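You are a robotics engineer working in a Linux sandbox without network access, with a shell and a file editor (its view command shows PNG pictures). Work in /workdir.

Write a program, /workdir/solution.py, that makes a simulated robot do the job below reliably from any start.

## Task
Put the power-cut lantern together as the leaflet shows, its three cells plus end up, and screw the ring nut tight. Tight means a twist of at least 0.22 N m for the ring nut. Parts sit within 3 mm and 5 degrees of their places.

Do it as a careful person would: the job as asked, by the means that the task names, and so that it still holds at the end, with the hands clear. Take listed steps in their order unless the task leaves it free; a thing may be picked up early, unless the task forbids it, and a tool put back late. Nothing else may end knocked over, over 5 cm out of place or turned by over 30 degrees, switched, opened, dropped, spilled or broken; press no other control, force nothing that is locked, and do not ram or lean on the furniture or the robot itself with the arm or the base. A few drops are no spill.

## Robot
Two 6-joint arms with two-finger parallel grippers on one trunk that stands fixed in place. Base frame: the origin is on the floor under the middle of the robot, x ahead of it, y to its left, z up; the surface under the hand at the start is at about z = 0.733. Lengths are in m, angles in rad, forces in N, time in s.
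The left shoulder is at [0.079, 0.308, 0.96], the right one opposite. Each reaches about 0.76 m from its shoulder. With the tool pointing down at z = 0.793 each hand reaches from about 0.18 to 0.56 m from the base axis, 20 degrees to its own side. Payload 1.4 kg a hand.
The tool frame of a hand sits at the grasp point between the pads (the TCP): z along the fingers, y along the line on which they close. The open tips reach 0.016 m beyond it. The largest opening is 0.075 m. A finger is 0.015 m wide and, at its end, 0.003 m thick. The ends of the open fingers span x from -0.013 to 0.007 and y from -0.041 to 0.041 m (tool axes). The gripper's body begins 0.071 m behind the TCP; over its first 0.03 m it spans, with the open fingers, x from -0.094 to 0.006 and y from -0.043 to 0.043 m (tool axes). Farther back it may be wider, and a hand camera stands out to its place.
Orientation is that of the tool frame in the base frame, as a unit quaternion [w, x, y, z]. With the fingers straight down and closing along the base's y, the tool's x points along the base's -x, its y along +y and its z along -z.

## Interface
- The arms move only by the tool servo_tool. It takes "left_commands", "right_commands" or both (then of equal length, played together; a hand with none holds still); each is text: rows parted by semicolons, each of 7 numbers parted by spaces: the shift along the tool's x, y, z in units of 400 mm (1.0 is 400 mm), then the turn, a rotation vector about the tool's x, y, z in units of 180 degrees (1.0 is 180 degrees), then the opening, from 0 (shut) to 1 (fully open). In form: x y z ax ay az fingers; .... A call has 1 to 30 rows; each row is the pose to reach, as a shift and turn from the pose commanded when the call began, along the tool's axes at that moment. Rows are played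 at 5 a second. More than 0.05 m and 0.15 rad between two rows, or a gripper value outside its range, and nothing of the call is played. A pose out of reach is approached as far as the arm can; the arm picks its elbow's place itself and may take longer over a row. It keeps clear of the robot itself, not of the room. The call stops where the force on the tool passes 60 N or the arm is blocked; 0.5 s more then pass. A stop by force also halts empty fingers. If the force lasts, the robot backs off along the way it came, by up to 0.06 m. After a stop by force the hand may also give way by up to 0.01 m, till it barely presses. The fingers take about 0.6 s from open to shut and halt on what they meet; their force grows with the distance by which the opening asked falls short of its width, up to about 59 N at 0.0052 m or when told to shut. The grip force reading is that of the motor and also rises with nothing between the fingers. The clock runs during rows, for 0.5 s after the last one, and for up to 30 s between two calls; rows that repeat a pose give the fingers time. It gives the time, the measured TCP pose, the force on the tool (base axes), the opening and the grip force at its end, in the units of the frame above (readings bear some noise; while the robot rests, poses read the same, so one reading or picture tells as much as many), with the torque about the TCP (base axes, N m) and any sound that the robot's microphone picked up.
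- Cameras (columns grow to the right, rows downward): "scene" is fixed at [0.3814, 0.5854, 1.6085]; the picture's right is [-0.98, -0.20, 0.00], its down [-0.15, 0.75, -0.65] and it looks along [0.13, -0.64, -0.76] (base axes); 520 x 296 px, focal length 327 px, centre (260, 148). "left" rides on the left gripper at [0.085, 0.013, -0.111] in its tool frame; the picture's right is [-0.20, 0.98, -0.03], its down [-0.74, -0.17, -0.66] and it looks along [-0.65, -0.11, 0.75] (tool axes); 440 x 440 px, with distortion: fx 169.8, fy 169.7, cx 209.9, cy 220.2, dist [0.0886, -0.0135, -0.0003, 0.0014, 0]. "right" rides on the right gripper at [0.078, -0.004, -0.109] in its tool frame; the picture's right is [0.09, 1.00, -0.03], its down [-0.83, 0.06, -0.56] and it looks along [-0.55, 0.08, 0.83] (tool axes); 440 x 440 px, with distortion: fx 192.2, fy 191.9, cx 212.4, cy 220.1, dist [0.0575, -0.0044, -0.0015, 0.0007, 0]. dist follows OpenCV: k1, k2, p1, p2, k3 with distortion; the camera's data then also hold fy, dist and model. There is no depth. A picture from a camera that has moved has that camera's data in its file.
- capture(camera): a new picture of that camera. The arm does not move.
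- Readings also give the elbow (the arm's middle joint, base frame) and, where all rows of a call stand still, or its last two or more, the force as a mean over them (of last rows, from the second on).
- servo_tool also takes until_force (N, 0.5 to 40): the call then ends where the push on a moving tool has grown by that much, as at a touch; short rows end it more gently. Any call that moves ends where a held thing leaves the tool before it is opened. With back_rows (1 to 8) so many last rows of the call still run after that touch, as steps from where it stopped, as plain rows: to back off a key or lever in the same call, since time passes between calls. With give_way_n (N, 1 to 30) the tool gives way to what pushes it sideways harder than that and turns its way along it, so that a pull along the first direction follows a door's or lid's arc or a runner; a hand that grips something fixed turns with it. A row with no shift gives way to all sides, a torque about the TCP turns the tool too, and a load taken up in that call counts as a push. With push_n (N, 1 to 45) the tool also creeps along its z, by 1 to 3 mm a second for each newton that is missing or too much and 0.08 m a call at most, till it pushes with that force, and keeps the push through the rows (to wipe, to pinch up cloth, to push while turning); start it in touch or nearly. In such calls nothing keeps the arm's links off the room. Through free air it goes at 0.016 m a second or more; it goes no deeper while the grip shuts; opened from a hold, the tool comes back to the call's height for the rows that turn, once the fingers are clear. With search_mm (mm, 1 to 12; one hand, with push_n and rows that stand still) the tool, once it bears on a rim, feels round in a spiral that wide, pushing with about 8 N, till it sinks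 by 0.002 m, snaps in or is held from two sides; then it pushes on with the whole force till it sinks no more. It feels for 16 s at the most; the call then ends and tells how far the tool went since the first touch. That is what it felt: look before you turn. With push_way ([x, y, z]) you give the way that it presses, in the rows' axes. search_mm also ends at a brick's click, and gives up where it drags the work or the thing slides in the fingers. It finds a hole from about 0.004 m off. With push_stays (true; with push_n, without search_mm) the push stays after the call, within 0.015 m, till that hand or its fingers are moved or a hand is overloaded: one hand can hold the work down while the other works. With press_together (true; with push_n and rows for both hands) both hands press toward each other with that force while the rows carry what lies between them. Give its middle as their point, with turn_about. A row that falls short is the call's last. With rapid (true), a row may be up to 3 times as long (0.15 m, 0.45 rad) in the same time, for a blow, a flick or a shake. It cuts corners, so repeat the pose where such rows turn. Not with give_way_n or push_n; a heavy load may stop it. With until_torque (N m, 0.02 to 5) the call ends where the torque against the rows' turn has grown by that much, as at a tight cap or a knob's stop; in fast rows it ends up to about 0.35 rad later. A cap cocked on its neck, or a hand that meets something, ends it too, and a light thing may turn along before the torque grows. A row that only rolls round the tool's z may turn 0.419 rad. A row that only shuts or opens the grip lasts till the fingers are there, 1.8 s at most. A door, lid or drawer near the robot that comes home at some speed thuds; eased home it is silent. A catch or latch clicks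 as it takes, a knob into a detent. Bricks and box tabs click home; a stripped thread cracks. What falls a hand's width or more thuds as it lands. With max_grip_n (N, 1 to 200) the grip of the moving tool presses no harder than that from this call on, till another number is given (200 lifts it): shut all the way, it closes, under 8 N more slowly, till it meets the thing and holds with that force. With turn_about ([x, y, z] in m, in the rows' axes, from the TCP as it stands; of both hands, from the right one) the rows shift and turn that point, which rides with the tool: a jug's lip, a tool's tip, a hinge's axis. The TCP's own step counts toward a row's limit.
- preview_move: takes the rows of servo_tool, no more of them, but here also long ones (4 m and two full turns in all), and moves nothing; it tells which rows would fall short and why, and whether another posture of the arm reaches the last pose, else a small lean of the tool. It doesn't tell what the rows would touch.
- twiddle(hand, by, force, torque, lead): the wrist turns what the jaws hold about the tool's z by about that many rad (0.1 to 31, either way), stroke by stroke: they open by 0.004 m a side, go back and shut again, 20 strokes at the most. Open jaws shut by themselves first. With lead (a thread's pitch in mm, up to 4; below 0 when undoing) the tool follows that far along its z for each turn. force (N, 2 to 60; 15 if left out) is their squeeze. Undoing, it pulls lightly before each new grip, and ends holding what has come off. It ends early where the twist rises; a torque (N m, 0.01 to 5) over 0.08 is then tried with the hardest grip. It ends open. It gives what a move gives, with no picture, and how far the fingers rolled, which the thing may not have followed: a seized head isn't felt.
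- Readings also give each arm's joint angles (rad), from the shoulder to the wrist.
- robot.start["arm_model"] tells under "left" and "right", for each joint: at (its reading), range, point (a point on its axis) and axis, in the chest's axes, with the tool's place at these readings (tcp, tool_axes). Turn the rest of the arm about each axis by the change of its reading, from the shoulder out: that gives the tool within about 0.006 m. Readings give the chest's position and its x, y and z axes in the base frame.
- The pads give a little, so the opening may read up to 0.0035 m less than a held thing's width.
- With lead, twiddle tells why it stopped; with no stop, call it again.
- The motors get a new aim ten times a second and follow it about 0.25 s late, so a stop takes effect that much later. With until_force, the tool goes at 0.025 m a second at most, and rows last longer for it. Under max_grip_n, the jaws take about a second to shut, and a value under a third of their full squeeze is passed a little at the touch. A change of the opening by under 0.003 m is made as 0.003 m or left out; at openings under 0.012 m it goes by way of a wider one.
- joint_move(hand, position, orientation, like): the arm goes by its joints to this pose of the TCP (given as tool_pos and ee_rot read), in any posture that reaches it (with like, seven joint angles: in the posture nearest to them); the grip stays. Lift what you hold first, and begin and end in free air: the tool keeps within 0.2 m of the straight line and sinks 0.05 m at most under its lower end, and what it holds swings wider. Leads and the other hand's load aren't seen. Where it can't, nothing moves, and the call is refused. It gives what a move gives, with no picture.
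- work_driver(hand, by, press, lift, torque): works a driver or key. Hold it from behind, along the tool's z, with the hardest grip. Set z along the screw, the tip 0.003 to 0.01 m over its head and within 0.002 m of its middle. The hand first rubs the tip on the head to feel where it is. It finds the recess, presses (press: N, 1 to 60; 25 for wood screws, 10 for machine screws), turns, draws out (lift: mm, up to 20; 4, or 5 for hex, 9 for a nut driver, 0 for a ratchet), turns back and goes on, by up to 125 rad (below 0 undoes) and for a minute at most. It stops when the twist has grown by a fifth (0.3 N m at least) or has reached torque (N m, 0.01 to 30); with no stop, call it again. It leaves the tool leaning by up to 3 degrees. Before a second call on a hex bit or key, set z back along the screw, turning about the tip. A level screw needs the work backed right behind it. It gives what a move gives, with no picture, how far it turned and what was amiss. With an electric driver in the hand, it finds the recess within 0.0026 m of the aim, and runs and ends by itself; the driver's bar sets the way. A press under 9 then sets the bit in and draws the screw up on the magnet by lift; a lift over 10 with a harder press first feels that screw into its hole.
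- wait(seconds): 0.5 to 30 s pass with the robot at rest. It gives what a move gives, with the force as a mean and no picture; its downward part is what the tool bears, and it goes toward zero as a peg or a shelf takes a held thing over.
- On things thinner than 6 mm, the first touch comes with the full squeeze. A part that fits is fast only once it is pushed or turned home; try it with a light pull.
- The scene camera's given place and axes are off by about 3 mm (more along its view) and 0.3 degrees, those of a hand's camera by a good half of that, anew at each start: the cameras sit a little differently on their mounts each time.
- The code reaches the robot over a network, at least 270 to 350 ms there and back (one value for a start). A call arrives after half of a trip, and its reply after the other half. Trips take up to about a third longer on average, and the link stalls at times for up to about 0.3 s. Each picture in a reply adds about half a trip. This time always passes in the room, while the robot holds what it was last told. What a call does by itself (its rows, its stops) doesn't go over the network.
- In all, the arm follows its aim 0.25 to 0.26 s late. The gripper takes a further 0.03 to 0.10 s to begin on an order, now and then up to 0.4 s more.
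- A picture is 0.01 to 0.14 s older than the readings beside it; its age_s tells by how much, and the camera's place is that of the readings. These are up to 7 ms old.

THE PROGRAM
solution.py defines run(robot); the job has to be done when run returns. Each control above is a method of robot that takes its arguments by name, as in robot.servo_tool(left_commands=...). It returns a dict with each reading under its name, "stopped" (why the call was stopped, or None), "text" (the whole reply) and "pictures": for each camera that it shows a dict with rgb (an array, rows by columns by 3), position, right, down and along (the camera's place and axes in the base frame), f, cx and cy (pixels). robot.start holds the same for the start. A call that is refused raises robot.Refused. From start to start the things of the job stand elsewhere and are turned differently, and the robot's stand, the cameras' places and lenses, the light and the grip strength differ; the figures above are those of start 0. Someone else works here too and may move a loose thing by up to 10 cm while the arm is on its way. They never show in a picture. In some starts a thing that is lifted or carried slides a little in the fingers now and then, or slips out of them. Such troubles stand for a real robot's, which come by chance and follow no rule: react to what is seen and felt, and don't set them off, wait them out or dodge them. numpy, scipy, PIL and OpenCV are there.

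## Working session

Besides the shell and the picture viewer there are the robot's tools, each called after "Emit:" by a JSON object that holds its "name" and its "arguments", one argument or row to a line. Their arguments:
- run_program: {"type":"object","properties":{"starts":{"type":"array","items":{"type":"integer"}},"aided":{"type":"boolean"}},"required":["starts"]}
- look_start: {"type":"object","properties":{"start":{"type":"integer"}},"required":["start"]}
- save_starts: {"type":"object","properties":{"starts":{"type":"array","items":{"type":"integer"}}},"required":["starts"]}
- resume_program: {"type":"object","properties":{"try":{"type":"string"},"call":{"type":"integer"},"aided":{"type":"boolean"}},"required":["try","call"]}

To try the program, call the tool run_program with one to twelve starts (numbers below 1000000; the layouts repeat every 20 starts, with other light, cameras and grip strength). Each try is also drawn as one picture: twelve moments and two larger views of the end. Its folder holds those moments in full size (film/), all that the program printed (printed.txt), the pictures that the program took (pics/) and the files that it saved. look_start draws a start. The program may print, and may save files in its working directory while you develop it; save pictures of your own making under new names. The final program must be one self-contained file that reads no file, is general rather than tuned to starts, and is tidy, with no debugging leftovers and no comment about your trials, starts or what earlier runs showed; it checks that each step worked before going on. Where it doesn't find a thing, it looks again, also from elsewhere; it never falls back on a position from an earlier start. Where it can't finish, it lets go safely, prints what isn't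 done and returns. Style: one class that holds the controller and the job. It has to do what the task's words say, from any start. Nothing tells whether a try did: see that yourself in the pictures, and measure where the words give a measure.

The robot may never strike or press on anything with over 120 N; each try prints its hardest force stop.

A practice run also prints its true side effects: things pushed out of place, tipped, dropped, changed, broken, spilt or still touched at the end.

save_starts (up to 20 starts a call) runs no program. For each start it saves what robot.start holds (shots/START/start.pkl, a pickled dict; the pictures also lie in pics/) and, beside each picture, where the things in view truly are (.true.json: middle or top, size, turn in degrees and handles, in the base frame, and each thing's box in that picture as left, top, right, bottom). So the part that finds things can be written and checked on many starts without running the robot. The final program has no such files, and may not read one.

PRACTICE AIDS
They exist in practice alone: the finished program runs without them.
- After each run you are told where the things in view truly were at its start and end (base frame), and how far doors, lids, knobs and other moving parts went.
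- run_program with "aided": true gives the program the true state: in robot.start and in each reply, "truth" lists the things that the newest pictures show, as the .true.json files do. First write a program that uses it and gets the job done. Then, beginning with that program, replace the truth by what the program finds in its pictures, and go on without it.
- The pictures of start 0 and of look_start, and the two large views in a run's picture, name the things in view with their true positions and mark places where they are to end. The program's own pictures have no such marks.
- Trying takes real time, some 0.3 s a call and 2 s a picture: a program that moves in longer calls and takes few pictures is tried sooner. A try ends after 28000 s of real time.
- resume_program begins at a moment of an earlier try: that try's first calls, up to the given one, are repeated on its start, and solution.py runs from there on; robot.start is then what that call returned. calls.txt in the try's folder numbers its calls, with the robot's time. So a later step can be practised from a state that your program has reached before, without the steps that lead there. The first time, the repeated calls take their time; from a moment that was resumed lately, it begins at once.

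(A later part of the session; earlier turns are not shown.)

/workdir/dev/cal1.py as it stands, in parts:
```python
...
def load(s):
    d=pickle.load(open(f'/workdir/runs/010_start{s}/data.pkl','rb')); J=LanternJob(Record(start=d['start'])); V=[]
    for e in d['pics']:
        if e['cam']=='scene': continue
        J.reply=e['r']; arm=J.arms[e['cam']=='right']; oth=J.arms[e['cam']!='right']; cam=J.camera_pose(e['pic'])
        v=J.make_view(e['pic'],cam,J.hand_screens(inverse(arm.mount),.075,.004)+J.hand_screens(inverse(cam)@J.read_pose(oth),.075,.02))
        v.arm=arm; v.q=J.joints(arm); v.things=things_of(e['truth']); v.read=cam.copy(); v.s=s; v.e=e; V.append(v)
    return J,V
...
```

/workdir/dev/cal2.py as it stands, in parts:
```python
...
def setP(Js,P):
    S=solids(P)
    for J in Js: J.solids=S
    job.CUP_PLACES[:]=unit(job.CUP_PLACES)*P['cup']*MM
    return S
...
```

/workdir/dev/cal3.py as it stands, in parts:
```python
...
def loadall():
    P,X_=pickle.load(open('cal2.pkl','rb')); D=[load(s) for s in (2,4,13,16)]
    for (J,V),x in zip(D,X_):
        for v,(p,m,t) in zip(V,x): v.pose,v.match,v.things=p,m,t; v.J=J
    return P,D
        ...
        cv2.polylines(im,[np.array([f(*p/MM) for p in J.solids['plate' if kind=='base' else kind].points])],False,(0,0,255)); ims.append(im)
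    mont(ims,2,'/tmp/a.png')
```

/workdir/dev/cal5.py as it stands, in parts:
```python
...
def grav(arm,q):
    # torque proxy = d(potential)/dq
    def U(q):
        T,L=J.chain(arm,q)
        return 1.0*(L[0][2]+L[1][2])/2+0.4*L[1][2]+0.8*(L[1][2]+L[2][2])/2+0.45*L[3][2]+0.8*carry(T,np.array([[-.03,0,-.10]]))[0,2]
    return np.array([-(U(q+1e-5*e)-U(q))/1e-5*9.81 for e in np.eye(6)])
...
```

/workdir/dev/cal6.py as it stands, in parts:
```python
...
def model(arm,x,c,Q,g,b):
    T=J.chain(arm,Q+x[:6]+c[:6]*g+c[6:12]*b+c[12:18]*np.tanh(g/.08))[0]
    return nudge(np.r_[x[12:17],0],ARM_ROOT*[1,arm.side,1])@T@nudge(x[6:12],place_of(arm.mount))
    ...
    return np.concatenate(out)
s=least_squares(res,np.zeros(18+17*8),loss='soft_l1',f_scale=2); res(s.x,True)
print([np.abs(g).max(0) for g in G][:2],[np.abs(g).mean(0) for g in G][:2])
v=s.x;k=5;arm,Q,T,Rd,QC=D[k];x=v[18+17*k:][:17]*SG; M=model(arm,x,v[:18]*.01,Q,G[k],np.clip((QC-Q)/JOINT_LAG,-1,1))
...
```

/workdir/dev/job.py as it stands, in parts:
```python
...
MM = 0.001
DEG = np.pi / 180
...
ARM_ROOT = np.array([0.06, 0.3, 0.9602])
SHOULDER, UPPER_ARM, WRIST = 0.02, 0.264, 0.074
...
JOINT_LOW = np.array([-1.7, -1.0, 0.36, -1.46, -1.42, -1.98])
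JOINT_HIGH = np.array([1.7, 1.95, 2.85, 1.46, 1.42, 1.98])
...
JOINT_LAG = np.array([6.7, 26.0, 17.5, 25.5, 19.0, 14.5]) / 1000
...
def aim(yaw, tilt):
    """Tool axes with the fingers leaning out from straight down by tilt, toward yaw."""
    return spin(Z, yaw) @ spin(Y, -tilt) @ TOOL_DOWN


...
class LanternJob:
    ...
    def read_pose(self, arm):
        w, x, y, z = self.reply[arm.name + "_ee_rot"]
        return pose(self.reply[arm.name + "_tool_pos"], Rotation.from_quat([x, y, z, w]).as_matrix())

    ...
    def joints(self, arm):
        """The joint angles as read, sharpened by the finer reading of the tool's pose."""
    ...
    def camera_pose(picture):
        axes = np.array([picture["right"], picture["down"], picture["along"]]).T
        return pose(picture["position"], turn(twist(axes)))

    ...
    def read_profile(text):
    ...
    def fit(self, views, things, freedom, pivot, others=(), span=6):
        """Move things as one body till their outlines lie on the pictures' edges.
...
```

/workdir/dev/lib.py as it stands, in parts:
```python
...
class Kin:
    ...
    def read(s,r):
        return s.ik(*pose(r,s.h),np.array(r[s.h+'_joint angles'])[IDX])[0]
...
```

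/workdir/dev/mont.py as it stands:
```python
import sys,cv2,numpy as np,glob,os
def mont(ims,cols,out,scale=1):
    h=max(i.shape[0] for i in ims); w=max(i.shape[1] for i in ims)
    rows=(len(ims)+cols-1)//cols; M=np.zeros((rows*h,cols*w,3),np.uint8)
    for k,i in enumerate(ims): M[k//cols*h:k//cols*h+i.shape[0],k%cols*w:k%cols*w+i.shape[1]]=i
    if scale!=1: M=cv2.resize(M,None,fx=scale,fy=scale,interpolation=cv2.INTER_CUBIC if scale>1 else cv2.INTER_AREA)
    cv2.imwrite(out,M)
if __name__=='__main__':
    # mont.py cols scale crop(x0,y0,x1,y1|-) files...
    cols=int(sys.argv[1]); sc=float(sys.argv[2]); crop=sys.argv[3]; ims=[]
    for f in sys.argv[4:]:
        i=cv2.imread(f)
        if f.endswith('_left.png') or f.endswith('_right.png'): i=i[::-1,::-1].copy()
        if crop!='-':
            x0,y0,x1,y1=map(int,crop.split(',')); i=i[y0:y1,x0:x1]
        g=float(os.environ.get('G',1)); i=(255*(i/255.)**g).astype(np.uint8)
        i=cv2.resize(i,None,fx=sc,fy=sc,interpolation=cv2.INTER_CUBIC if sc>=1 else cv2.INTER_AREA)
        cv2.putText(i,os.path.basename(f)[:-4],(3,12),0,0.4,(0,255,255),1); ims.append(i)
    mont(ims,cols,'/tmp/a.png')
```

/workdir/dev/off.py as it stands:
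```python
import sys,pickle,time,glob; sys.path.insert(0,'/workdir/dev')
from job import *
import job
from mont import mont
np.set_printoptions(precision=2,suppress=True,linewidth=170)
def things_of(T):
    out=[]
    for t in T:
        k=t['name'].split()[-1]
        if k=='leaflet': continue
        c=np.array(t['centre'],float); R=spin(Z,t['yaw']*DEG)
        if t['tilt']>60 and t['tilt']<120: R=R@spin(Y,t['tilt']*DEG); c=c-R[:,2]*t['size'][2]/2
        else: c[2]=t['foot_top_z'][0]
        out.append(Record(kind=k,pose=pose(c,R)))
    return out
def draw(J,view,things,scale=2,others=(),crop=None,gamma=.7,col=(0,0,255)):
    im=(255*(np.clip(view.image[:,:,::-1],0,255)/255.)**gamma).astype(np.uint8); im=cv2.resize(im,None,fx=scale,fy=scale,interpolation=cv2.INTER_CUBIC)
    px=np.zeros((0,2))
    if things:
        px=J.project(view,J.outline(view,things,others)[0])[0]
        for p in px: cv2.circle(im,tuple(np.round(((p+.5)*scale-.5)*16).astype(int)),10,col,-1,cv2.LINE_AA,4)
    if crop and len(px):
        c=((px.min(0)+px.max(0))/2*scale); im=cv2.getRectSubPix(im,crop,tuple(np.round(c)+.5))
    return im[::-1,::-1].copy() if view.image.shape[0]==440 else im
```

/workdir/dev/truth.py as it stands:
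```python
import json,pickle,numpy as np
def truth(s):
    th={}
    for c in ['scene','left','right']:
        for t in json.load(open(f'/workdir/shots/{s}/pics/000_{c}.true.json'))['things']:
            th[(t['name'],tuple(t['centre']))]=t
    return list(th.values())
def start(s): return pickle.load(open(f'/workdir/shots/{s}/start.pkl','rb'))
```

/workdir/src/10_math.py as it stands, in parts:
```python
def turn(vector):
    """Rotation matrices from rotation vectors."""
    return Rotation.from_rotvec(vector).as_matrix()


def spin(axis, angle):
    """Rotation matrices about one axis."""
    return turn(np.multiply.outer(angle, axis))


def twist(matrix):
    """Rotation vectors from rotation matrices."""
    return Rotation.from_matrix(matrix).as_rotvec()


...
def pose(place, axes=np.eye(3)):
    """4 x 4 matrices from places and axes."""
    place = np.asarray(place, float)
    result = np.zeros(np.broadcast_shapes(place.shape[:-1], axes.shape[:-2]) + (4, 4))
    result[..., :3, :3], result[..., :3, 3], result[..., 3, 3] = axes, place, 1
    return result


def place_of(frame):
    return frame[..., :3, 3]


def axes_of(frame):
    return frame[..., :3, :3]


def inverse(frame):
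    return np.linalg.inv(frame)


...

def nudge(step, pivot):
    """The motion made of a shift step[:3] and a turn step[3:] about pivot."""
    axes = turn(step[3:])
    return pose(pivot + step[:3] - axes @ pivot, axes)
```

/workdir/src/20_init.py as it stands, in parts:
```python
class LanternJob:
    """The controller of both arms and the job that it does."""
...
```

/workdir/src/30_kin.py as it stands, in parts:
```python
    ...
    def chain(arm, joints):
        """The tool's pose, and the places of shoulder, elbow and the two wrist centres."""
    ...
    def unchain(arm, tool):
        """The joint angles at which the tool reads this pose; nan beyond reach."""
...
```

```bash
cd /workdir/dev
cat > lay.py <<'EOF'
from off import *
from truth import *
ims=[]
for s in range(20):
    T=truth(s); im=np.full((270,420,3),255,np.uint8); f=lambda p:(int(210-p[1]*300),int(300-p[0]*300))
    line='%2d '%s
    for sd in (1,-1):
        for r in (.43,.68): cv2.circle(im,f((.06,.3*sd)),int(r*300),(210,210,210))
    for t in sorted(T,key=lambda t:t['name'].split()[-1]):
        k=t['name'].split()[-1]; c=np.array(t['centre'])
        if k=='leaflet':
            P=c+np.array([[a*t['size'][0]/2,b*t['size'][1]/2,0] for a,b in((1,1),(1,-1),(-1,-1),(-1,1))])@spin(Z,t['yaw']*DEG).T; cv2.polylines(im,[np.array([f(p) for p in P])],True,(0,0,0))
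            g=min(norm(np.maximum(np.abs((np.array(u['centre'])-c)@spin(Z,t['yaw']*DEG))[:2]-np.array(t['size'][:2])/2,0)) for u in T if u is not t); line+='leafgap %.3f '%g; continue
        cv2.circle(im,f(c),int(t['size'][0]*150),(0,0,200)); cv2.putText(im,k[:3],(f(c)[0]-10,f(c)[1]+3),0,.35,(0,0,0))
        d=np.hypot(c[0]-.06,abs(c[1])-.3); line+='%s %.2f '%(k[:3],d)
        if k=='nut': cv2.line(im,f(c),f(c+.06*spin(Z,t['yaw']*DEG)[:,0]),(200,0,0),2)
    cv2.putText(im,str(s),(5,15),0,.5,(0,0,0)); cv2.rectangle(im,(0,0),(419,269),(0,0,0)); ims.append(im); print(line)
mont(ims,4,'/tmp/a.png')
EOF
python3 lay.py
```

```text
 0 bas 0.52 cel 0.43 cel 0.43 cel 0.44 glo 0.37 hoo 0.53 hou 0.60 nut 0.43 tow 0.35 
 1 bas 0.68 cel 0.48 cel 0.38 cel 0.38 glo 0.49 hoo 0.70 hou 0.50 nut 0.51 tow 0.56 
 2 bas 0.55 cel 0.43 cel 0.23 cel 0.41 glo 0.36 hoo 0.48 hou 0.55 leafgap 0.146 nut 0.36 tow 0.40 
 3 bas 0.63 cel 0.40 cel 0.41 cel 0.56 glo 0.46 hoo 0.64 hou 0.50 nut 0.50 tow 0.64 
 4 bas 0.58 cel 0.50 cel 0.42 cel 0.32 glo 0.27 hoo 0.55 hou 0.46 nut 0.54 tow 0.44 
 5 bas 0.28 cel 0.43 cel 0.40 cel 0.44 glo 0.36 hoo 0.47 hou 0.53 nut 0.42 tow 0.40 
 6 bas 0.43 cel 0.53 cel 0.43 cel 0.34 glo 0.57 hoo 0.45 hou 0.66 nut 0.44 tow 0.34 
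 7 bas 0.52 cel 0.41 cel 0.30 cel 0.46 glo 0.50 hoo 0.63 hou 0.49 nut 0.66 tow 0.52 
 8 bas 0.50 cel 0.61 cel 0.39 cel 0.47 glo 0.69 hoo 0.67 hou 0.41 nut 0.42 tow 0.47 
 9 bas 0.65 cel 0.48 cel 0.58 cel 0.41 glo 0.36 hoo 0.71 hou 0.47 nut 0.44 tow 0.48 
10 bas 0.58 cel 0.45 cel 0.49 cel 0.62 glo 0.33 hoo 0.65 hou 0.43 nut 0.52 tow 0.32 
11 bas 0.60 cel 0.53 cel 0.49 cel 0.48 glo 0.43 hoo 0.71 hou 0.48 nut 0.41 tow 0.54 
12 bas 0.46 cel 0.39 cel 0.44 cel 0.50 glo 0.31 hoo 0.30 hou 0.57 nut 0.44 tow 0.20 
13 bas 0.53 cel 0.50 cel 0.46 cel 0.36 glo 0.43 hoo 0.41 hou 0.62 nut 0.51 tow 0.50 
14 bas 0.58 cel 0.42 cel 0.37 cel 0.39 glo 0.34 hoo 0.51 hou 0.50 nut 0.41 tow 0.36 
15 bas 0.63 cel 0.39 cel 0.46 cel 0.48 glo 0.37 hoo 0.53 hou 0.41 nut 0.55 tow 0.34 
16 bas 0.47 cel 0.53 cel 0.57 cel 0.37 glo 0.49 hoo 0.67 hou 0.47 nut 0.49 tow 0.40 
17 bas 0.51 cel 0.55 cel 0.36 cel 0.69 glo 0.46 hoo 0.47 hou 0.59 nut 0.45 tow 0.43 
18 bas 0.69 cel 0.43 cel 0.49 cel 0.51 glo 0.47 hoo 0.58 hou 0.68 nut 0.38 tow 0.46 
19 bas 0.64 cel 0.48 cel 0.53 cel 0.43 glo 0.52 hoo 0.73 hou 0.46 nut 0.32 tow 0.58 
```

View /tmp/a.png

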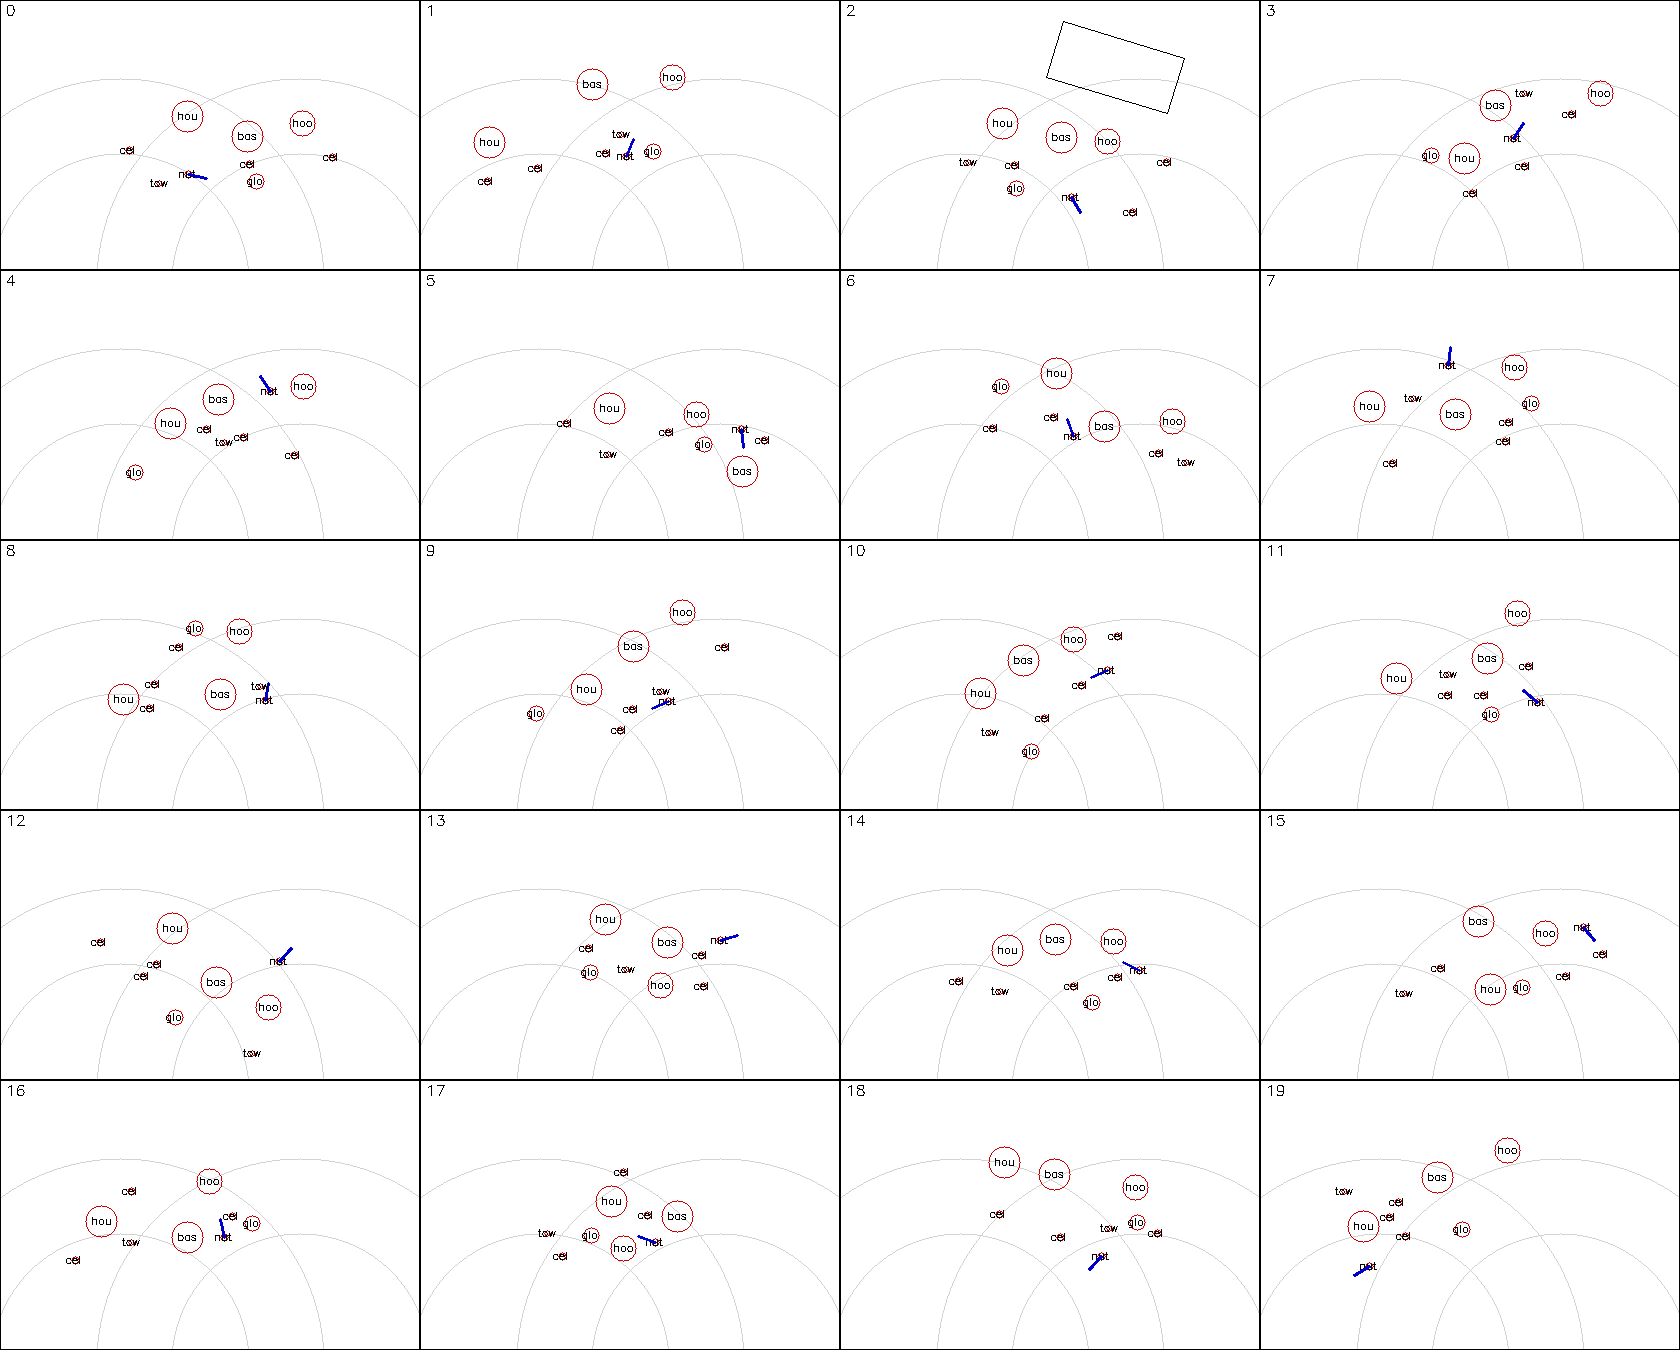

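```bash
cd /workdir/dev; cat > t1.py <<'EOF'
from off import *
from truth import *
J=LanternJob.__new__(LanternJob); arm=Record(side=1)
print(start(0)['arm_model']['left']['range'])
yaw=np.arange(-130,131)*DEG
for lim in (1.46,1.36):
  print('pitch limit',lim); HI=JOINT_HIGH.copy(); HI[3]=lim
  for r in np.arange(.30,.68,.03):
    o=[]
    for t in range(0,61,5):
        q=J.unchain(arm,pose([.06+r,.3,.733+.18],aim(yaw,t*DEG+0*yaw))); ok=((q>JOINT_LOW)&(q<HI)).all(1)
        runs=np.diff(np.flatnonzero(np.r_[True,~ok,True]))-1; o.append(runs.max())
    print('%.2f'%r,' '.join('%4d'%v for v in o))
EOF
python3 t1.py
```

```text
[[-2.58309, 3.01942], [-1.53589, 2.05949], [0.0, 0.0], [0.03491, 3.05433], [-1.53589, 1.53589], [0.03491, 3.10669], [-2.05949, 2.05949]]
pitch limit 1.46
0.30  243  237  231  225  219  213  205  197  189  183  175  165  157
0.33  241  237  231  225  219  213  207  199  193  185  177  169  163
0.36  239  235  231  225  219  213  207  201  195  187  181  173  165
0.39  239  235  231  225  221  215  209  203  197  189  183  175  169
0.42  237  235  229  225  221  213  203  195  189  183  179  173  169
0.45   69  233  229  219  203  193  187  183  179  175  171  169  165
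0.48   25    8  165  171  171  171  171  169  169  167  165  163  161
0.51    0    0    0   87  129  143  149  153  155  157  157  157  155
0.54    0    0    0    0    0   93  117  129  137  141  145  147  149
0.57    0    0    0    0    0    0   65   95  111  119  127  131  135
0.60    0    0    0    0    0    0    0   39   77   95  107  115  121
0.63    0    0    0    0    0    0    0    0    0   61   81   95  105
0.66    0    0    0    0    0    0    0    0    0    0   43   69   85
pitch limit 1.36
0.30  243  237  231  225  219  213  205  197  189  183  175  165  157
0.33  241  237  231  225  219  213  207  199  193  185  177  169  163
0.36  239  235  231  225  219  213  207  199  191  185  179  173  165
0.39  239  235  231  225  221  209  199  191  185  179  175  171  165
0.42   92  235  229  219  203  193  187  183  179  175  171  167  163
0.45   39  233  195  185  181  177  175  173  171  167  165  163  161
0.48    0    0   85  141  153  157  159  161  161  161  159  159  157
0.51    0    0    0   57  115  133  141  147  149  151  153  153  153
0.54    0    0    0    0    0   93  115  127  135  139  143  145  147
0.57    0    0    0    0    0    0   65   95  111  119  127  131  135
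0.60    0    0    0    0    0    0    0   39   77   95  107  115  121
0.63    0    0    0    0    0    0    0    0    0   61   81   95  105
0.66    0    0    0    0    0    0    0    0    0    0   43   69   85
```

```bash
cd /workdir/dev; cat > cal9.py <<'EOF'
# relocalise all views from the model, store
exec(open('cal6.py').read().split('print([np.abs')[0].replace('res(s.x,True)','pass'))
import cal3
P,DD=cal3.loadall(); cal3.setP([d[0] for d in DD],P); v=s.x; out=[]
for k in range(8):
  JJ,V=DD[k//2]; arm=JJ.arms[k%2]; x=v[18+17*k:][:17]*SG; rows=[]
  for w in V:
    if w.arm is not arm: continue
    j=w.e['qc'][arm.name]; qc=np.array([-arm.side*j[0],j[1],j[2],j[3],arm.side*(j[4]-np.pi/2),-arm.side*j[5]])
    M=model(arm,x,v[:18]*.01,w.q[None],grav(arm,w.q),np.clip((qc-w.q)/JOINT_LAG,-1,1))[0]; w.pose=M@arm.mount
    th=[t for t in w.things if t.kind in('base','housing','hood','cell','tower')]
    for sp in (12,6):
        r=JJ.fit([w],th,np.diag([.01]*3+[.02]*3),place_of(w.pose),span=sp); w.pose=inverse(r.motion)@w.pose
    if r.match>.5: rows.append((w.q,qc,w.pose,r.spread))
  out.append((arm.side,arm.mount,*map(np.array,zip(*rows))))
pickle.dump(out,open('cal9.pkl','wb')); print([len(o[2]) for o in out]); print(P)
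EOF
OMP_NUM_THREADS=1 timeout 550 python3 cal9.py
cat > cal10.py <<'EOF'
from off import *
from scipy.optimize import least_squares
D=pickle.load(open('cal9.pkl','rb')); J=LanternJob.__new__(LanternJob)
def jac(arm,Q,pt=np.zeros(3)):
    T,L=J.chain(arm,Q); S=spin(Z,Q[:,0]); y=S@Y; sl=Q[:,1:4].sum(1)-np.pi/2
    A=np.stack([S@Z,y,y,y,S@spin(Y,sl)@Z,axes_of(T)@Z],1); Pn=np.stack([L[0]-SHOULDER*(S@X),L[0],L[1],L[2],L[3],L[3]],1)
    return np.swapaxes(np.concatenate([np.cross(A,(place_of(T)+axes_of(T)@pt)[:,None]-Pn),A],2),1,2)
arms=[Record(side=d[0]) for d in D]; JS=[jac(a,d[2]) for a,d in zip(arms,D)]; LV=[-jac(a,d[2],np.array([-.03,0,-.1]))[:,2] for a,d in zip(arms,D)]
WH=[np.linalg.inv(np.linalg.cholesky(d[5]+np.diag([.0003]*3+[.001]*3)**2)) for d in D]
SG=np.r_[[.06]*6,[.002]*3,[.004]*3,[.02]*3,[.02]*2]
def res(v,mode,show=False):
    c=v[:18]*.01; out=[v]; line=''
    for k,(side,mount,Q,QC,C,S) in enumerate(D):
        x=v[18+17*k:][:17]*SG; arm=arms[k]; w=np.r_[x[12:15],0,0,0]; Q1=Q+x[:6]; sh=np.zeros((len(Q),3))+w[:3]
        if mode!='none':
            Jm=jac(arm,Q1); d=np.linalg.solve(Jm,w)
            if mode=='max': sh=sh*np.minimum(1,(.1+c[0]*5)/(np.abs(d).max(1)+1e-9))[:,None]
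            if mode=='norm': sh=sh*np.minimum(1,(.14+c[0]*5)/(norm(d,axis=1)+1e-9))[:,None]
            if mode=='dls':
                W=np.array([1,1,1,.3,.3,.3]); A=Jm*W[:,None]; At=np.swapaxes(A,1,2); Q1=Q1+np.linalg.solve(At@A+(.03+c[0]*2)**2*np.eye(6),(At@w)[...,None])[...,0]; sh=0*sh
            if mode=='lim': sh=sh*np.clip(np.where(d[:,3]>0,(1.53+c[0]*10-Q1[:,3])/(d[:,3]+1e-9),1),0,1)[:,None]
        T=pose(sh)@J.chain(arm,Q1+c[:6]*LV[k]*3+c[6:12]*np.clip((QC-Q)/JOINT_LAG*1.5,-1,1)+c[12:18]*np.tanh(LV[k]/.01))[0]
        M=nudge(np.r_[0,0,0,x[15:17],0],ARM_ROOT*[1,side,1])@T@mount@nudge(x[6:12],np.zeros(3))
        r=np.c_[(place_of(M)-place_of(C)),twist(axes_of(M)@np.swapaxes(axes_of(C),1,2))]; out.append((WH[k]@r[...,None]).ravel())
        line+=' | %.2f %.2f %.1f'%(np.median(norm(r[:,:3],axis=1))/MM,np.median(norm(r[:,3:],axis=1))/DEG,np.sqrt((out[-1]**2).mean()))
        if show==2: print(np.round(x*1000,1))
    if show: print(mode,line,'\n',c*1000)
    return np.concatenate(out)
for mode in sys.argv[1:]:
    s=least_squares(res,np.full(18+17*8,.01),loss='soft_l1',f_scale=2,args=(mode,),max_nfev=15); res(s.x,mode,1+(len(sys.argv)==2))
EOF
OMP_NUM_THREADS=1 timeout 500 python3 cal10.py none max norm dls lim
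```

```text
[27, 27, 27, 25, 26, 26, 27, 27]
{'pR0': np.float64(53.38242903263026), 'pR': np.float64(55.61909862574668), 'pz0': np.float64(2.8080549575690457), 'pz1': np.float64(13.933458439826973), 'pr2': np.float64(54.71826559024627), 'pz2': np.float64(15.216860748286434), 'pr3': np.float64(53.50000000000001), 'pz': np.float64(15.64134339677069), 'lR': np.float64(49.20801383482901), 'lRt': np.float64(49.09803286259226), 'lz': np.float64(24.25504407605874), 'lr': np.float64(47.73234220300748), 'fz': np.float64(14.581820174223402), 'rr': np.float64(2.790289430479713), 'cR': np.float64(18.792265581532952), 'cz': np.float64(30.53581968997456), 'cr': np.float64(17.351466707102027), 'cr0': np.float64(16.87545880000636), 'cf': np.float64(15.910205533944573), 'dr': np.float64(7.9197483767558925), 'eR': np.float64(16.19082178249639), 'ey': np.float64(41.976507992703716), 'em': np.float64(57.588885420719606), 'et': np.float64(15.853807359862532), 'ez': np.float64(58.42384175118253), 'hR0': np.float64(53.536563132239884), 'hR': np.float64(52.63793425140491), 'hz0': np.float64(61.58125320351817), 'hr1': np.float64(51.753160578147174), 'hz1': np.float64(63.94507401122668), 'hr2': np.float64(47.94404787218032), 'hz2': np.float64(65.6957491959805), 'hz': np.float64(65.24250545794406), 'kR': np.float64(30.635952209336516), 'kz': np.float64(69.85047908632197), 'kr': np.float64(30.036003693129473), 'hf': np.float64(64.71154079807458), 'bR': np.float64(18.707314836800894), 'bz': np.float64(77.7068680017453), 'bh': np.float64(3.5946785053296115), 'tF': np.float64(12.906100357602606), 'tf': np.float64(2.9855927440136285), 'tg': np.float64(4.000028397463909), 'tR': np.float64(9.521907801945725), 'tz': np.float64(49.650997452538974), 'th': np.float64(3.2549060265335985), 'gR': np.float64(27.852054075852227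), 'g0': np.float64(-0.2582874338991598), 'gz': np.float64(67.84679561141573), 'o0': np.float64(6.834218407670004), 'oR': np.float64(45.99719207990567), 'o1': np.float64(7.360742944318969), 'oK': np.float64(17.97085291700582), 'o2': np.float64(15.978253859612426), 'oz': np.float64(26.652287842047922), 'oh': np.float64(3.4176925986188795), 'n0': np.float64(0.276666151988313), 'nr': np.float64(12.589062406214655), 'nR': np.float64(14.114826689301857), 'n1': np.float64(1.829201886686448), 'n2': np.float64(12.871551511858755), 'n3': np.float64(15.554703888160036), 'cup': np.float64(27.56925520833125)}
none  | 0.85 0.25 1.3 | 1.56 0.27 1.6 | 1.08 0.17 1.6 | 1.99 0.20 2.3 | 1.03 0.22 1.6 | 5.65 0.36 7.9 | 1.45 0.23 1.7 | 1.95 0.29 1.6 
 [ 0.1   3.77  0.85  1.43 -0.    0.1  -3.22 -1.45 -0.6  -0.88 -1.81 -0.58  0.1   0.32  0.02  3.96  1.21  0.13]
max  | 0.89 0.23 1.3 | 1.59 0.27 1.6 | 1.08 0.18 1.6 | 2.36 0.21 2.5 | 1.01 0.22 1.6 | 4.27 0.35 4.1 | 1.48 0.22 1.7 | 2.00 0.30 1.6 
 [ 3.45  3.54  0.82  1.47  0.01  0.1  -3.2  -1.46 -0.57 -0.9  -1.77 -0.53  0.1   0.28 -0.07  4.51  1.08  0.15]
norm  | 0.88 0.23 1.3 | 1.58 0.27 1.6 | 1.08 0.18 1.6 | 2.36 0.22 2.5 | 1.01 0.22 1.6 | 4.28 0.33 4.1 | 1.48 0.22 1.7 | 2.00 0.30 1.6 
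 [ 2.16  3.55  0.85  1.48  0.01  0.1  -3.2  -1.44 -0.58 -0.91 -1.77 -0.54  0.1   0.27 -0.04  4.47  1.12  0.15]
dls  | 0.81 0.22 1.2 | 1.59 0.26 1.5 | 1.03 0.18 1.5 | 2.03 0.21 2.3 | 1.01 0.23 1.6 | 5.03 0.33 7.2 | 1.63 0.24 1.8 | 1.92 0.27 1.6 
 [-1.16  3.88  0.93  1.57  0.01  0.1  -3.14 -1.46 -0.53 -0.81 -1.79 -0.48  0.1   0.38  0.02  4.05  1.33  0.13]
lim  | 0.78 0.22 1.2 | 1.21 0.25 1.3 | 0.94 0.15 1.3 | 1.61 0.19 1.9 | 1.05 0.20 1.4 | 3.71 0.34 6.4 | 1.27 0.20 1.5 | 1.74 0.23 1.4 
 [ 6.06  5.13  1.08  2.26 -0.14  0.1  -3.17 -1.47 -0.48 -0.73 -1.84 -0.49  0.1  -0.07  0.19  3.99  1.69  0.21]
```

```bash
cd /workdir/dev; cat > t2.py <<'EOF'
from off import *
D=pickle.load(open('cal9.pkl','rb')); J=LanternJob.__new__(LanternJob)
side,mount,Q,QC,C,S=D[5]; arm=Record(side=side)
T=inverse(nudge(np.r_[0,0,0,.0045,-.019,0],ARM_ROOT*[1,side,1]))@C@inverse(mount); Qt=J.unchain(arm,T); o=np.argsort(Qt[:,3])
np.set_printoptions(precision=3)
d=Qt-Q
print(np.c_[Q[:,1:4],Qt[:,3],d,d[:,1:4].sum(1)][o])
EOF
python3 t2.py
```

```text
[[ 0.484  2.115 -0.208 -0.079 -0.042  0.102 -0.1    0.13   0.033 -0.111  0.132]
 [-0.245  2.571 -0.101 -0.042 -0.026  0.168 -0.077  0.059  0.016 -0.085  0.15 ]
 [ 0.195  2.206  0.112  0.235  0.025  0.133 -0.119  0.124 -0.022 -0.045  0.138]
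 [ 0.097  2.106  0.243  0.363 -0.002  0.142 -0.108  0.121 -0.007 -0.075  0.155]
 [-0.27   2.125  0.457  0.538 -0.062  0.122 -0.052  0.081  0.041 -0.11   0.151]
 [ 0.58   1.555  0.435  0.559 -0.054  0.09  -0.091  0.124  0.027 -0.122  0.123]
 [ 0.441  1.838  0.607  0.729 -0.047  0.1   -0.105  0.122  0.011 -0.125  0.117]
 [-0.075  1.956  0.806  0.911 -0.023  0.132 -0.081  0.105 -0.    -0.09   0.155]
 [ 0.535  1.649  0.798  0.917 -0.046  0.098 -0.108  0.12   0.008 -0.129  0.109]
 [ 0.044  1.932  0.998  1.111 -0.008  0.141 -0.102  0.113 -0.007 -0.088  0.152]
 [ 0.654  1.318  1.     1.176 -0.017  0.12  -0.147  0.177 -0.008 -0.088  0.15 ]
 [-0.081  1.631  1.163  1.257  0.023  0.113 -0.061  0.094 -0.017 -0.051  0.146]
 [ 0.18   1.475  1.127  1.263 -0.045  0.122 -0.1    0.136  0.007 -0.112  0.158]
 [ 0.045  1.669  1.199  1.299  0.01   0.131 -0.091  0.1   -0.011 -0.059  0.14 ]
 [ 0.765  0.983  1.14   1.322 -0.022  0.113 -0.144  0.181  0.004 -0.094  0.15 ]
 [ 0.775  0.85   1.157  1.359 -0.017  0.125 -0.168  0.202  0.005 -0.09   0.159]
 [ 0.718  1.121  1.235  1.41  -0.002  0.119 -0.148  0.175 -0.013 -0.073  0.146]
 [ 0.714  1.189  1.254  1.422 -0.004  0.125 -0.148  0.168 -0.008 -0.085  0.145]
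 [ 0.869  0.726  1.268  1.452 -0.018  0.109 -0.144  0.184  0.009 -0.093  0.148]
 [ 0.118  1.664  1.359  1.457  0.025  0.118 -0.094  0.099 -0.01  -0.046  0.123]
 [ 0.607  1.094  1.309  1.477  0.     0.113 -0.133  0.168 -0.011 -0.071  0.147]
 [ 0.475  1.377  1.336  1.497 -0.015  0.125 -0.142  0.16  -0.009 -0.08   0.143]
 [ 0.537  1.29   1.339  1.499 -0.003  0.133 -0.15   0.16  -0.008 -0.079  0.143]
 [ 0.446  1.168  1.359  1.523  0.002  0.13  -0.148  0.164 -0.006 -0.072  0.146]
 [ 0.444  1.218  1.414  1.562 -0.007  0.133 -0.141  0.148 -0.009 -0.082  0.14 ]
 [ 0.95   0.481  1.386  1.585 -0.01   0.117 -0.169  0.199  0.007 -0.085  0.147]]
```

```bash
cd /workdir; mkdir -p old; cp -r src old/src_v0; cp dev/job.py old/job_v0.py
cat > src/00_head.py <<'EOF'
"""Put the power-cut lantern together: cells, housing, light tower, globe, hood and ring nut.

Every part is a turned shape whose outline is fitted to the edges in the pictures. One Kalman
filter holds the parts' poses together with the errors of the arms and cameras, so the hands are
steered by what they see. Lengths are in metres and angles in radians, unless noted otherwise.
"""
from types import SimpleNamespace as Record

import cv2
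import numpy as np
from numpy.linalg import norm
from scipy.linalg import block_diag
from scipy.spatial import ConvexHull
from scipy.spatial.transform import Rotation

MM = 0.001
DEG = np.pi / 180
X, Y, Z = np.eye(3)
ORIGIN = np.zeros(3)
MM_DEG = np.array([MM, MM, MM, DEG, DEG, DEG])
TABLE_HEIGHT = 0.733

# The arm. Its joints are: swing, shoulder, elbow, wrist pitch, wrist yaw and roll.
ARM_ROOT = np.array([0.06, 0.3, 0.9602])
SHOULDER, UPPER_ARM, WRIST = 0.02, 0.264, 0.074
FOREARM, FOREARM_BEND = np.hypot(0.245, 0.06), np.arctan2(0.06, 0.245)
WRIST_TO_TCP = np.array([0.044, 0.0, 0.1663])
TOOL_AHEAD = np.array([-Z, Y, X]).T
TOOL_DOWN = np.array([-X, Y, -Z]).T
JOINT_LOW = np.array([-1.7, -1.0, 0.48, -1.46, -1.42, -1.98])
JOINT_HIGH = np.array([1.7, 1.95, 2.85, 1.46, 1.42, 1.98])
# A motor rests LAG behind its command and sinks by SAG; its link follows with some PLAY and
# bends by FLEX for each metre of the hand's leverage.
JOINT_LAG = np.array([6.7, 26.0, 17.5, 23.0, 17.0, 14.5]) / 1000
JOINT_SAG = np.array([0.0, 3.5, 4.0, 0.5, 0.0, 0.0]) / 1000
JOINT_PLAY = np.array([3.2, 1.5, 0.6, 0.9, 1.9, 0.6]) / 1000
JOINT_FLEX = np.array([0.0, 15.0, 3.0, 30.0, 20.0, 0.0]) / 1000
FULL_OPENING = 0.075
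PAD = np.array([0.5, 0.0, 9.5]) * MM

# Profiles of the parts in mm: "radius height colour" for each corner, from the foot outward
# and up. The colour is that of the face that begins there; a capital marks a visible edge.
# g: green, k: black, m: metal, r: red, y: yellow, w: white, c: clear.
PROFILES = {
    "plate": "0 0 g, 53.4 0 g, 55.6 2.8 g, 55.6 13.9 g, 54.7 15.2 g, 53.5 15.7 g, 49.2 15.7 G,"
             "49.2 24.2 G, 47.7 24.2 G, 47.7 15.7 G, 0 15.7 g",
    "rod": "2.9 15.7 m, 2.9 182.5 m, 1.8 184 m, 0 184 m",
    "cup": "18.8 15.7 K, 18.8 30.5 k, 17.3 30.5 k, 16.9 15.9 G, 7.9 15.9 M, 0 15.9 m",
    "cell": "0 0 m, 16.2 0 R, 16.2 42 Y, 16.2 57.6 M, 15.8 58.4 m, 0 58.4 m",
    "housing": "0 60 g, 51 60 g, 51 0 g, 53.4 0 g, 52.7 61.6 g, 51.8 63.9 g, 47.9 65.6 g, 30.8 65.6 G,"
               "30.8 69.9 G, 29.5 69.9 G, 29.5 65.6 g, 18.7 65.6 G, 18.7 77.7 G, 3.6 77.7 K, 3.6 60 k",
    "tower": "3.3 0 w, 12.9 0 w, 12.9 3 w, 9.5 4 w, 9.5 49.7 W, 3.3 49.7 K, 3.3 0 k",
    "globe": "27.8 0 C, 27.8 68 C",
    "hood": "3.4 0 g, 24 0 g, 24 6.3 g, 46 6.3 g, 46 7.4 g, 18 16 G, 18 26.7 G, 3.4 26.7 K, 3.4 0 k",
    "nut": "0 0 k, 12.6 0 k, 14.1 1.7 k, 14.1 13 k, 12.6 15.5 k, 0 15.5 k",
}
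CUP_PLACES = 27.6 * MM * np.array([[np.cos(a), np.sin(a), 0] for a in np.array([90, 210, 330]) * DEG])

# The room that a part takes up, as rings in mm: inner and outer radius, foot and top.
RINGS = {
    "base": [(0, 56, 0, 17), (0, 49.5, 17, 31), (0, 3, 31, 184)],
    "cell": [(0, 16.3, 0, 60)],
    "housing": [(0, 53.5, 0, 66), (28.5, 31, 66, 70), (0, 18.7, 66, 78)],
    "tower": [(0, 13, 0, 4), (0, 9.5, 4, 50)],
    "globe": [(0, 28, 0, 68)],
    "hood": [(0, 46, 0, 9), (0, 36, 9, 13), (0, 25, 13, 15.5), (0, 18, 15.5, 27)],
    "nut": [(0, 14.2, 0, 16), (0, 12, 16, 38)],
}


EOF
python3 - <<'EOF'
s=open('/workdir/src/10_math.py').read()
s=s.replace('''def nudge(step, pivot):
    """The motion made of a shift step[:3] and a turn step[3:] about pivot."""
    axes = turn(step[3:])
    return pose(pivot + step[:3] - axes @ pivot, axes)
''','''def nudge(step, pivot=ORIGIN):
    """The motions made of a shift step[:3] and a turn step[3:] about pivot."""
    axes = turn(step[..., 3:])
    return pose(pivot + step[..., :3] - axes @ pivot, axes)


def step_of(frame):
    """The shift and turn that make up a pose."""
    return np.concatenate([place_of(frame), twist(axes_of(frame))], -1)


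def lever(frame, pivot=ORIGIN):
    """The matrix that turns a small step in a frame's own axes into an outer one about pivot."""
    axes = axes_of(frame)
    return np.block([[axes, np.cross(place_of(frame) - pivot, axes.T).T], [0 * axes, axes]])


def grid(*values):
    """All combinations of the values, as one flat array for each argument."""
    return [column.ravel() for column in np.meshgrid(*values, indexing="ij")]
''')
open('/workdir/src/10_math.py','w').write(s)
EOF
cat > src/20_init.py <<'EOF'
class LanternJob:
    """The controller of both arms and the job that it does.

    A step that goes wrong raises RuntimeError; the job then looks again and tries anew.
    """

    def __init__(self, robot):
        self.robot, self.reply = robot, robot.start
        self.solids = {name: self.read_profile(text) for name, text in PROFILES.items()}
        self.random = np.random.default_rng(0)
        self.frames, self.doubt = [], np.zeros((0, 0))
        self.things, self.views, self.sketches = [], [], {}
        self.base = self.area = self.room = None
        self.table = self.add_frame(None, pose(TABLE_HEIGHT * Z), [0, 0, 8, 0, 0, 0])
        self.scene = self.add_frame(None, self.camera_pose(robot.start["pictures"]["scene"]),
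                                    [3, 3, 5, 0.3, 0.3, 0.3], name="scene")
        self.arms = [self.make_arm("left", 1), self.make_arm("right", -1)]

    def make_arm(self, name, side):
        """An arm as a chain of frames: root, joints, hand and camera, each with its own error."""
        arm = Record(name=name, side=side, origin=ARM_ROOT * [1, side, 1], opening=FULL_OPENING,
                     offsets=np.zeros(6), way=np.zeros(6))
        arm.angles = arm.command = self.read_joints(arm)
        tool = self.read_pose(arm)
        arm.root = self.add_frame(None, pose(arm.origin), [15, 6, 8, 0.4, 0.8, 0])
        arm.joints = self.add_frame(arm.root, tool, np.array([0.6, 0.6, 0.6, 3.5, 2, 3.5]) * DEG / MM_DEG)
        arm.hand = self.add_frame(arm.joints, np.eye(4), [2, 2, 2, 0.2, 0.2, 0.2])
        mount = inverse(arm.hand.pose) @ self.camera_pose(self.reply["pictures"][name])
        arm.camera = self.add_frame(arm.hand, mount, [1.7, 1.7, 2, 0.2, 0.2, 0.2], name=name)
        self.narrow(self.slopes(arm.hand, place_of(arm.hand.pose))[:3] / (6 * MM))
        return arm

    def other(self, arm):
        return self.arms[arm is self.arms[0]]

    def load(self, arm):
        """The thing that an arm holds, if any."""
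        return next((thing for thing in self.things if thing.parent is arm.hand), None)

    # ---------------------------------------------------------------- the filter

    def add_frame(self, parent, local, doubt, **more):
        """A frame that rides on its parent, with six slots in the filter; doubt is in mm and degrees."""
        frame = Record(slots=slice(len(self.doubt), len(self.doubt) + 6), parent=parent, local=local,
                       pose=parent.pose @ local if parent else local, **more)
        self.frames.append(frame)
        self.doubt = block_diag(self.doubt, np.diag((doubt * MM_DEG) ** 2))
        return frame

    def attach(self, frame, parent, where, doubt, pivot=ORIGIN):
        """Hang a frame on a parent at a pose in the room, and forget what was known of it."""
        frame.parent, frame.pose, frame.local = parent, where, inverse(parent.pose) @ where
        self.doubt[frame.slots] = self.doubt[:, frame.slots] = 0
        self.loosen(frame, doubt, pivot)
        self.refresh()

    def loosen(self, frame, doubt, pivot=ORIGIN):
        """Allow for a frame having moved: in its own axes, or on the table by sliding and turning."""
        if frame.parent is self.table:
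            spread = lever(pose(pivot, axes_of(frame.pose).T)) * doubt * MM_DEG
        else:
            spread = lever(pose(pivot)) * doubt * MM_DEG
        self.doubt[frame.slots, frame.slots] += spread @ spread.T

    def refresh(self):
        """Work out the pose of every frame in the room."""
        for arm in self.arms:
            arm.joints.local = self.chain(self.bent(arm, arm.angles))[0]
        for frame in self.frames:
            frame.pose, parent = frame.local, frame.parent
            while parent:
                frame.pose, parent = parent.local @ frame.pose, parent.parent

    def slopes(self, frame, pivot):
        """How a frame shifts and turns about pivot with each slot of the filter."""
        slopes = np.zeros((6, len(self.doubt)))
        while frame:
            arm = next((arm for arm in getattr(self, "arms", ()) if arm.joints is frame), None)
            slopes[:, frame.slots] = lever(frame.pose, pivot)
            frame = frame.parent
        return slopes
EOF
```

```text
(no output)
```

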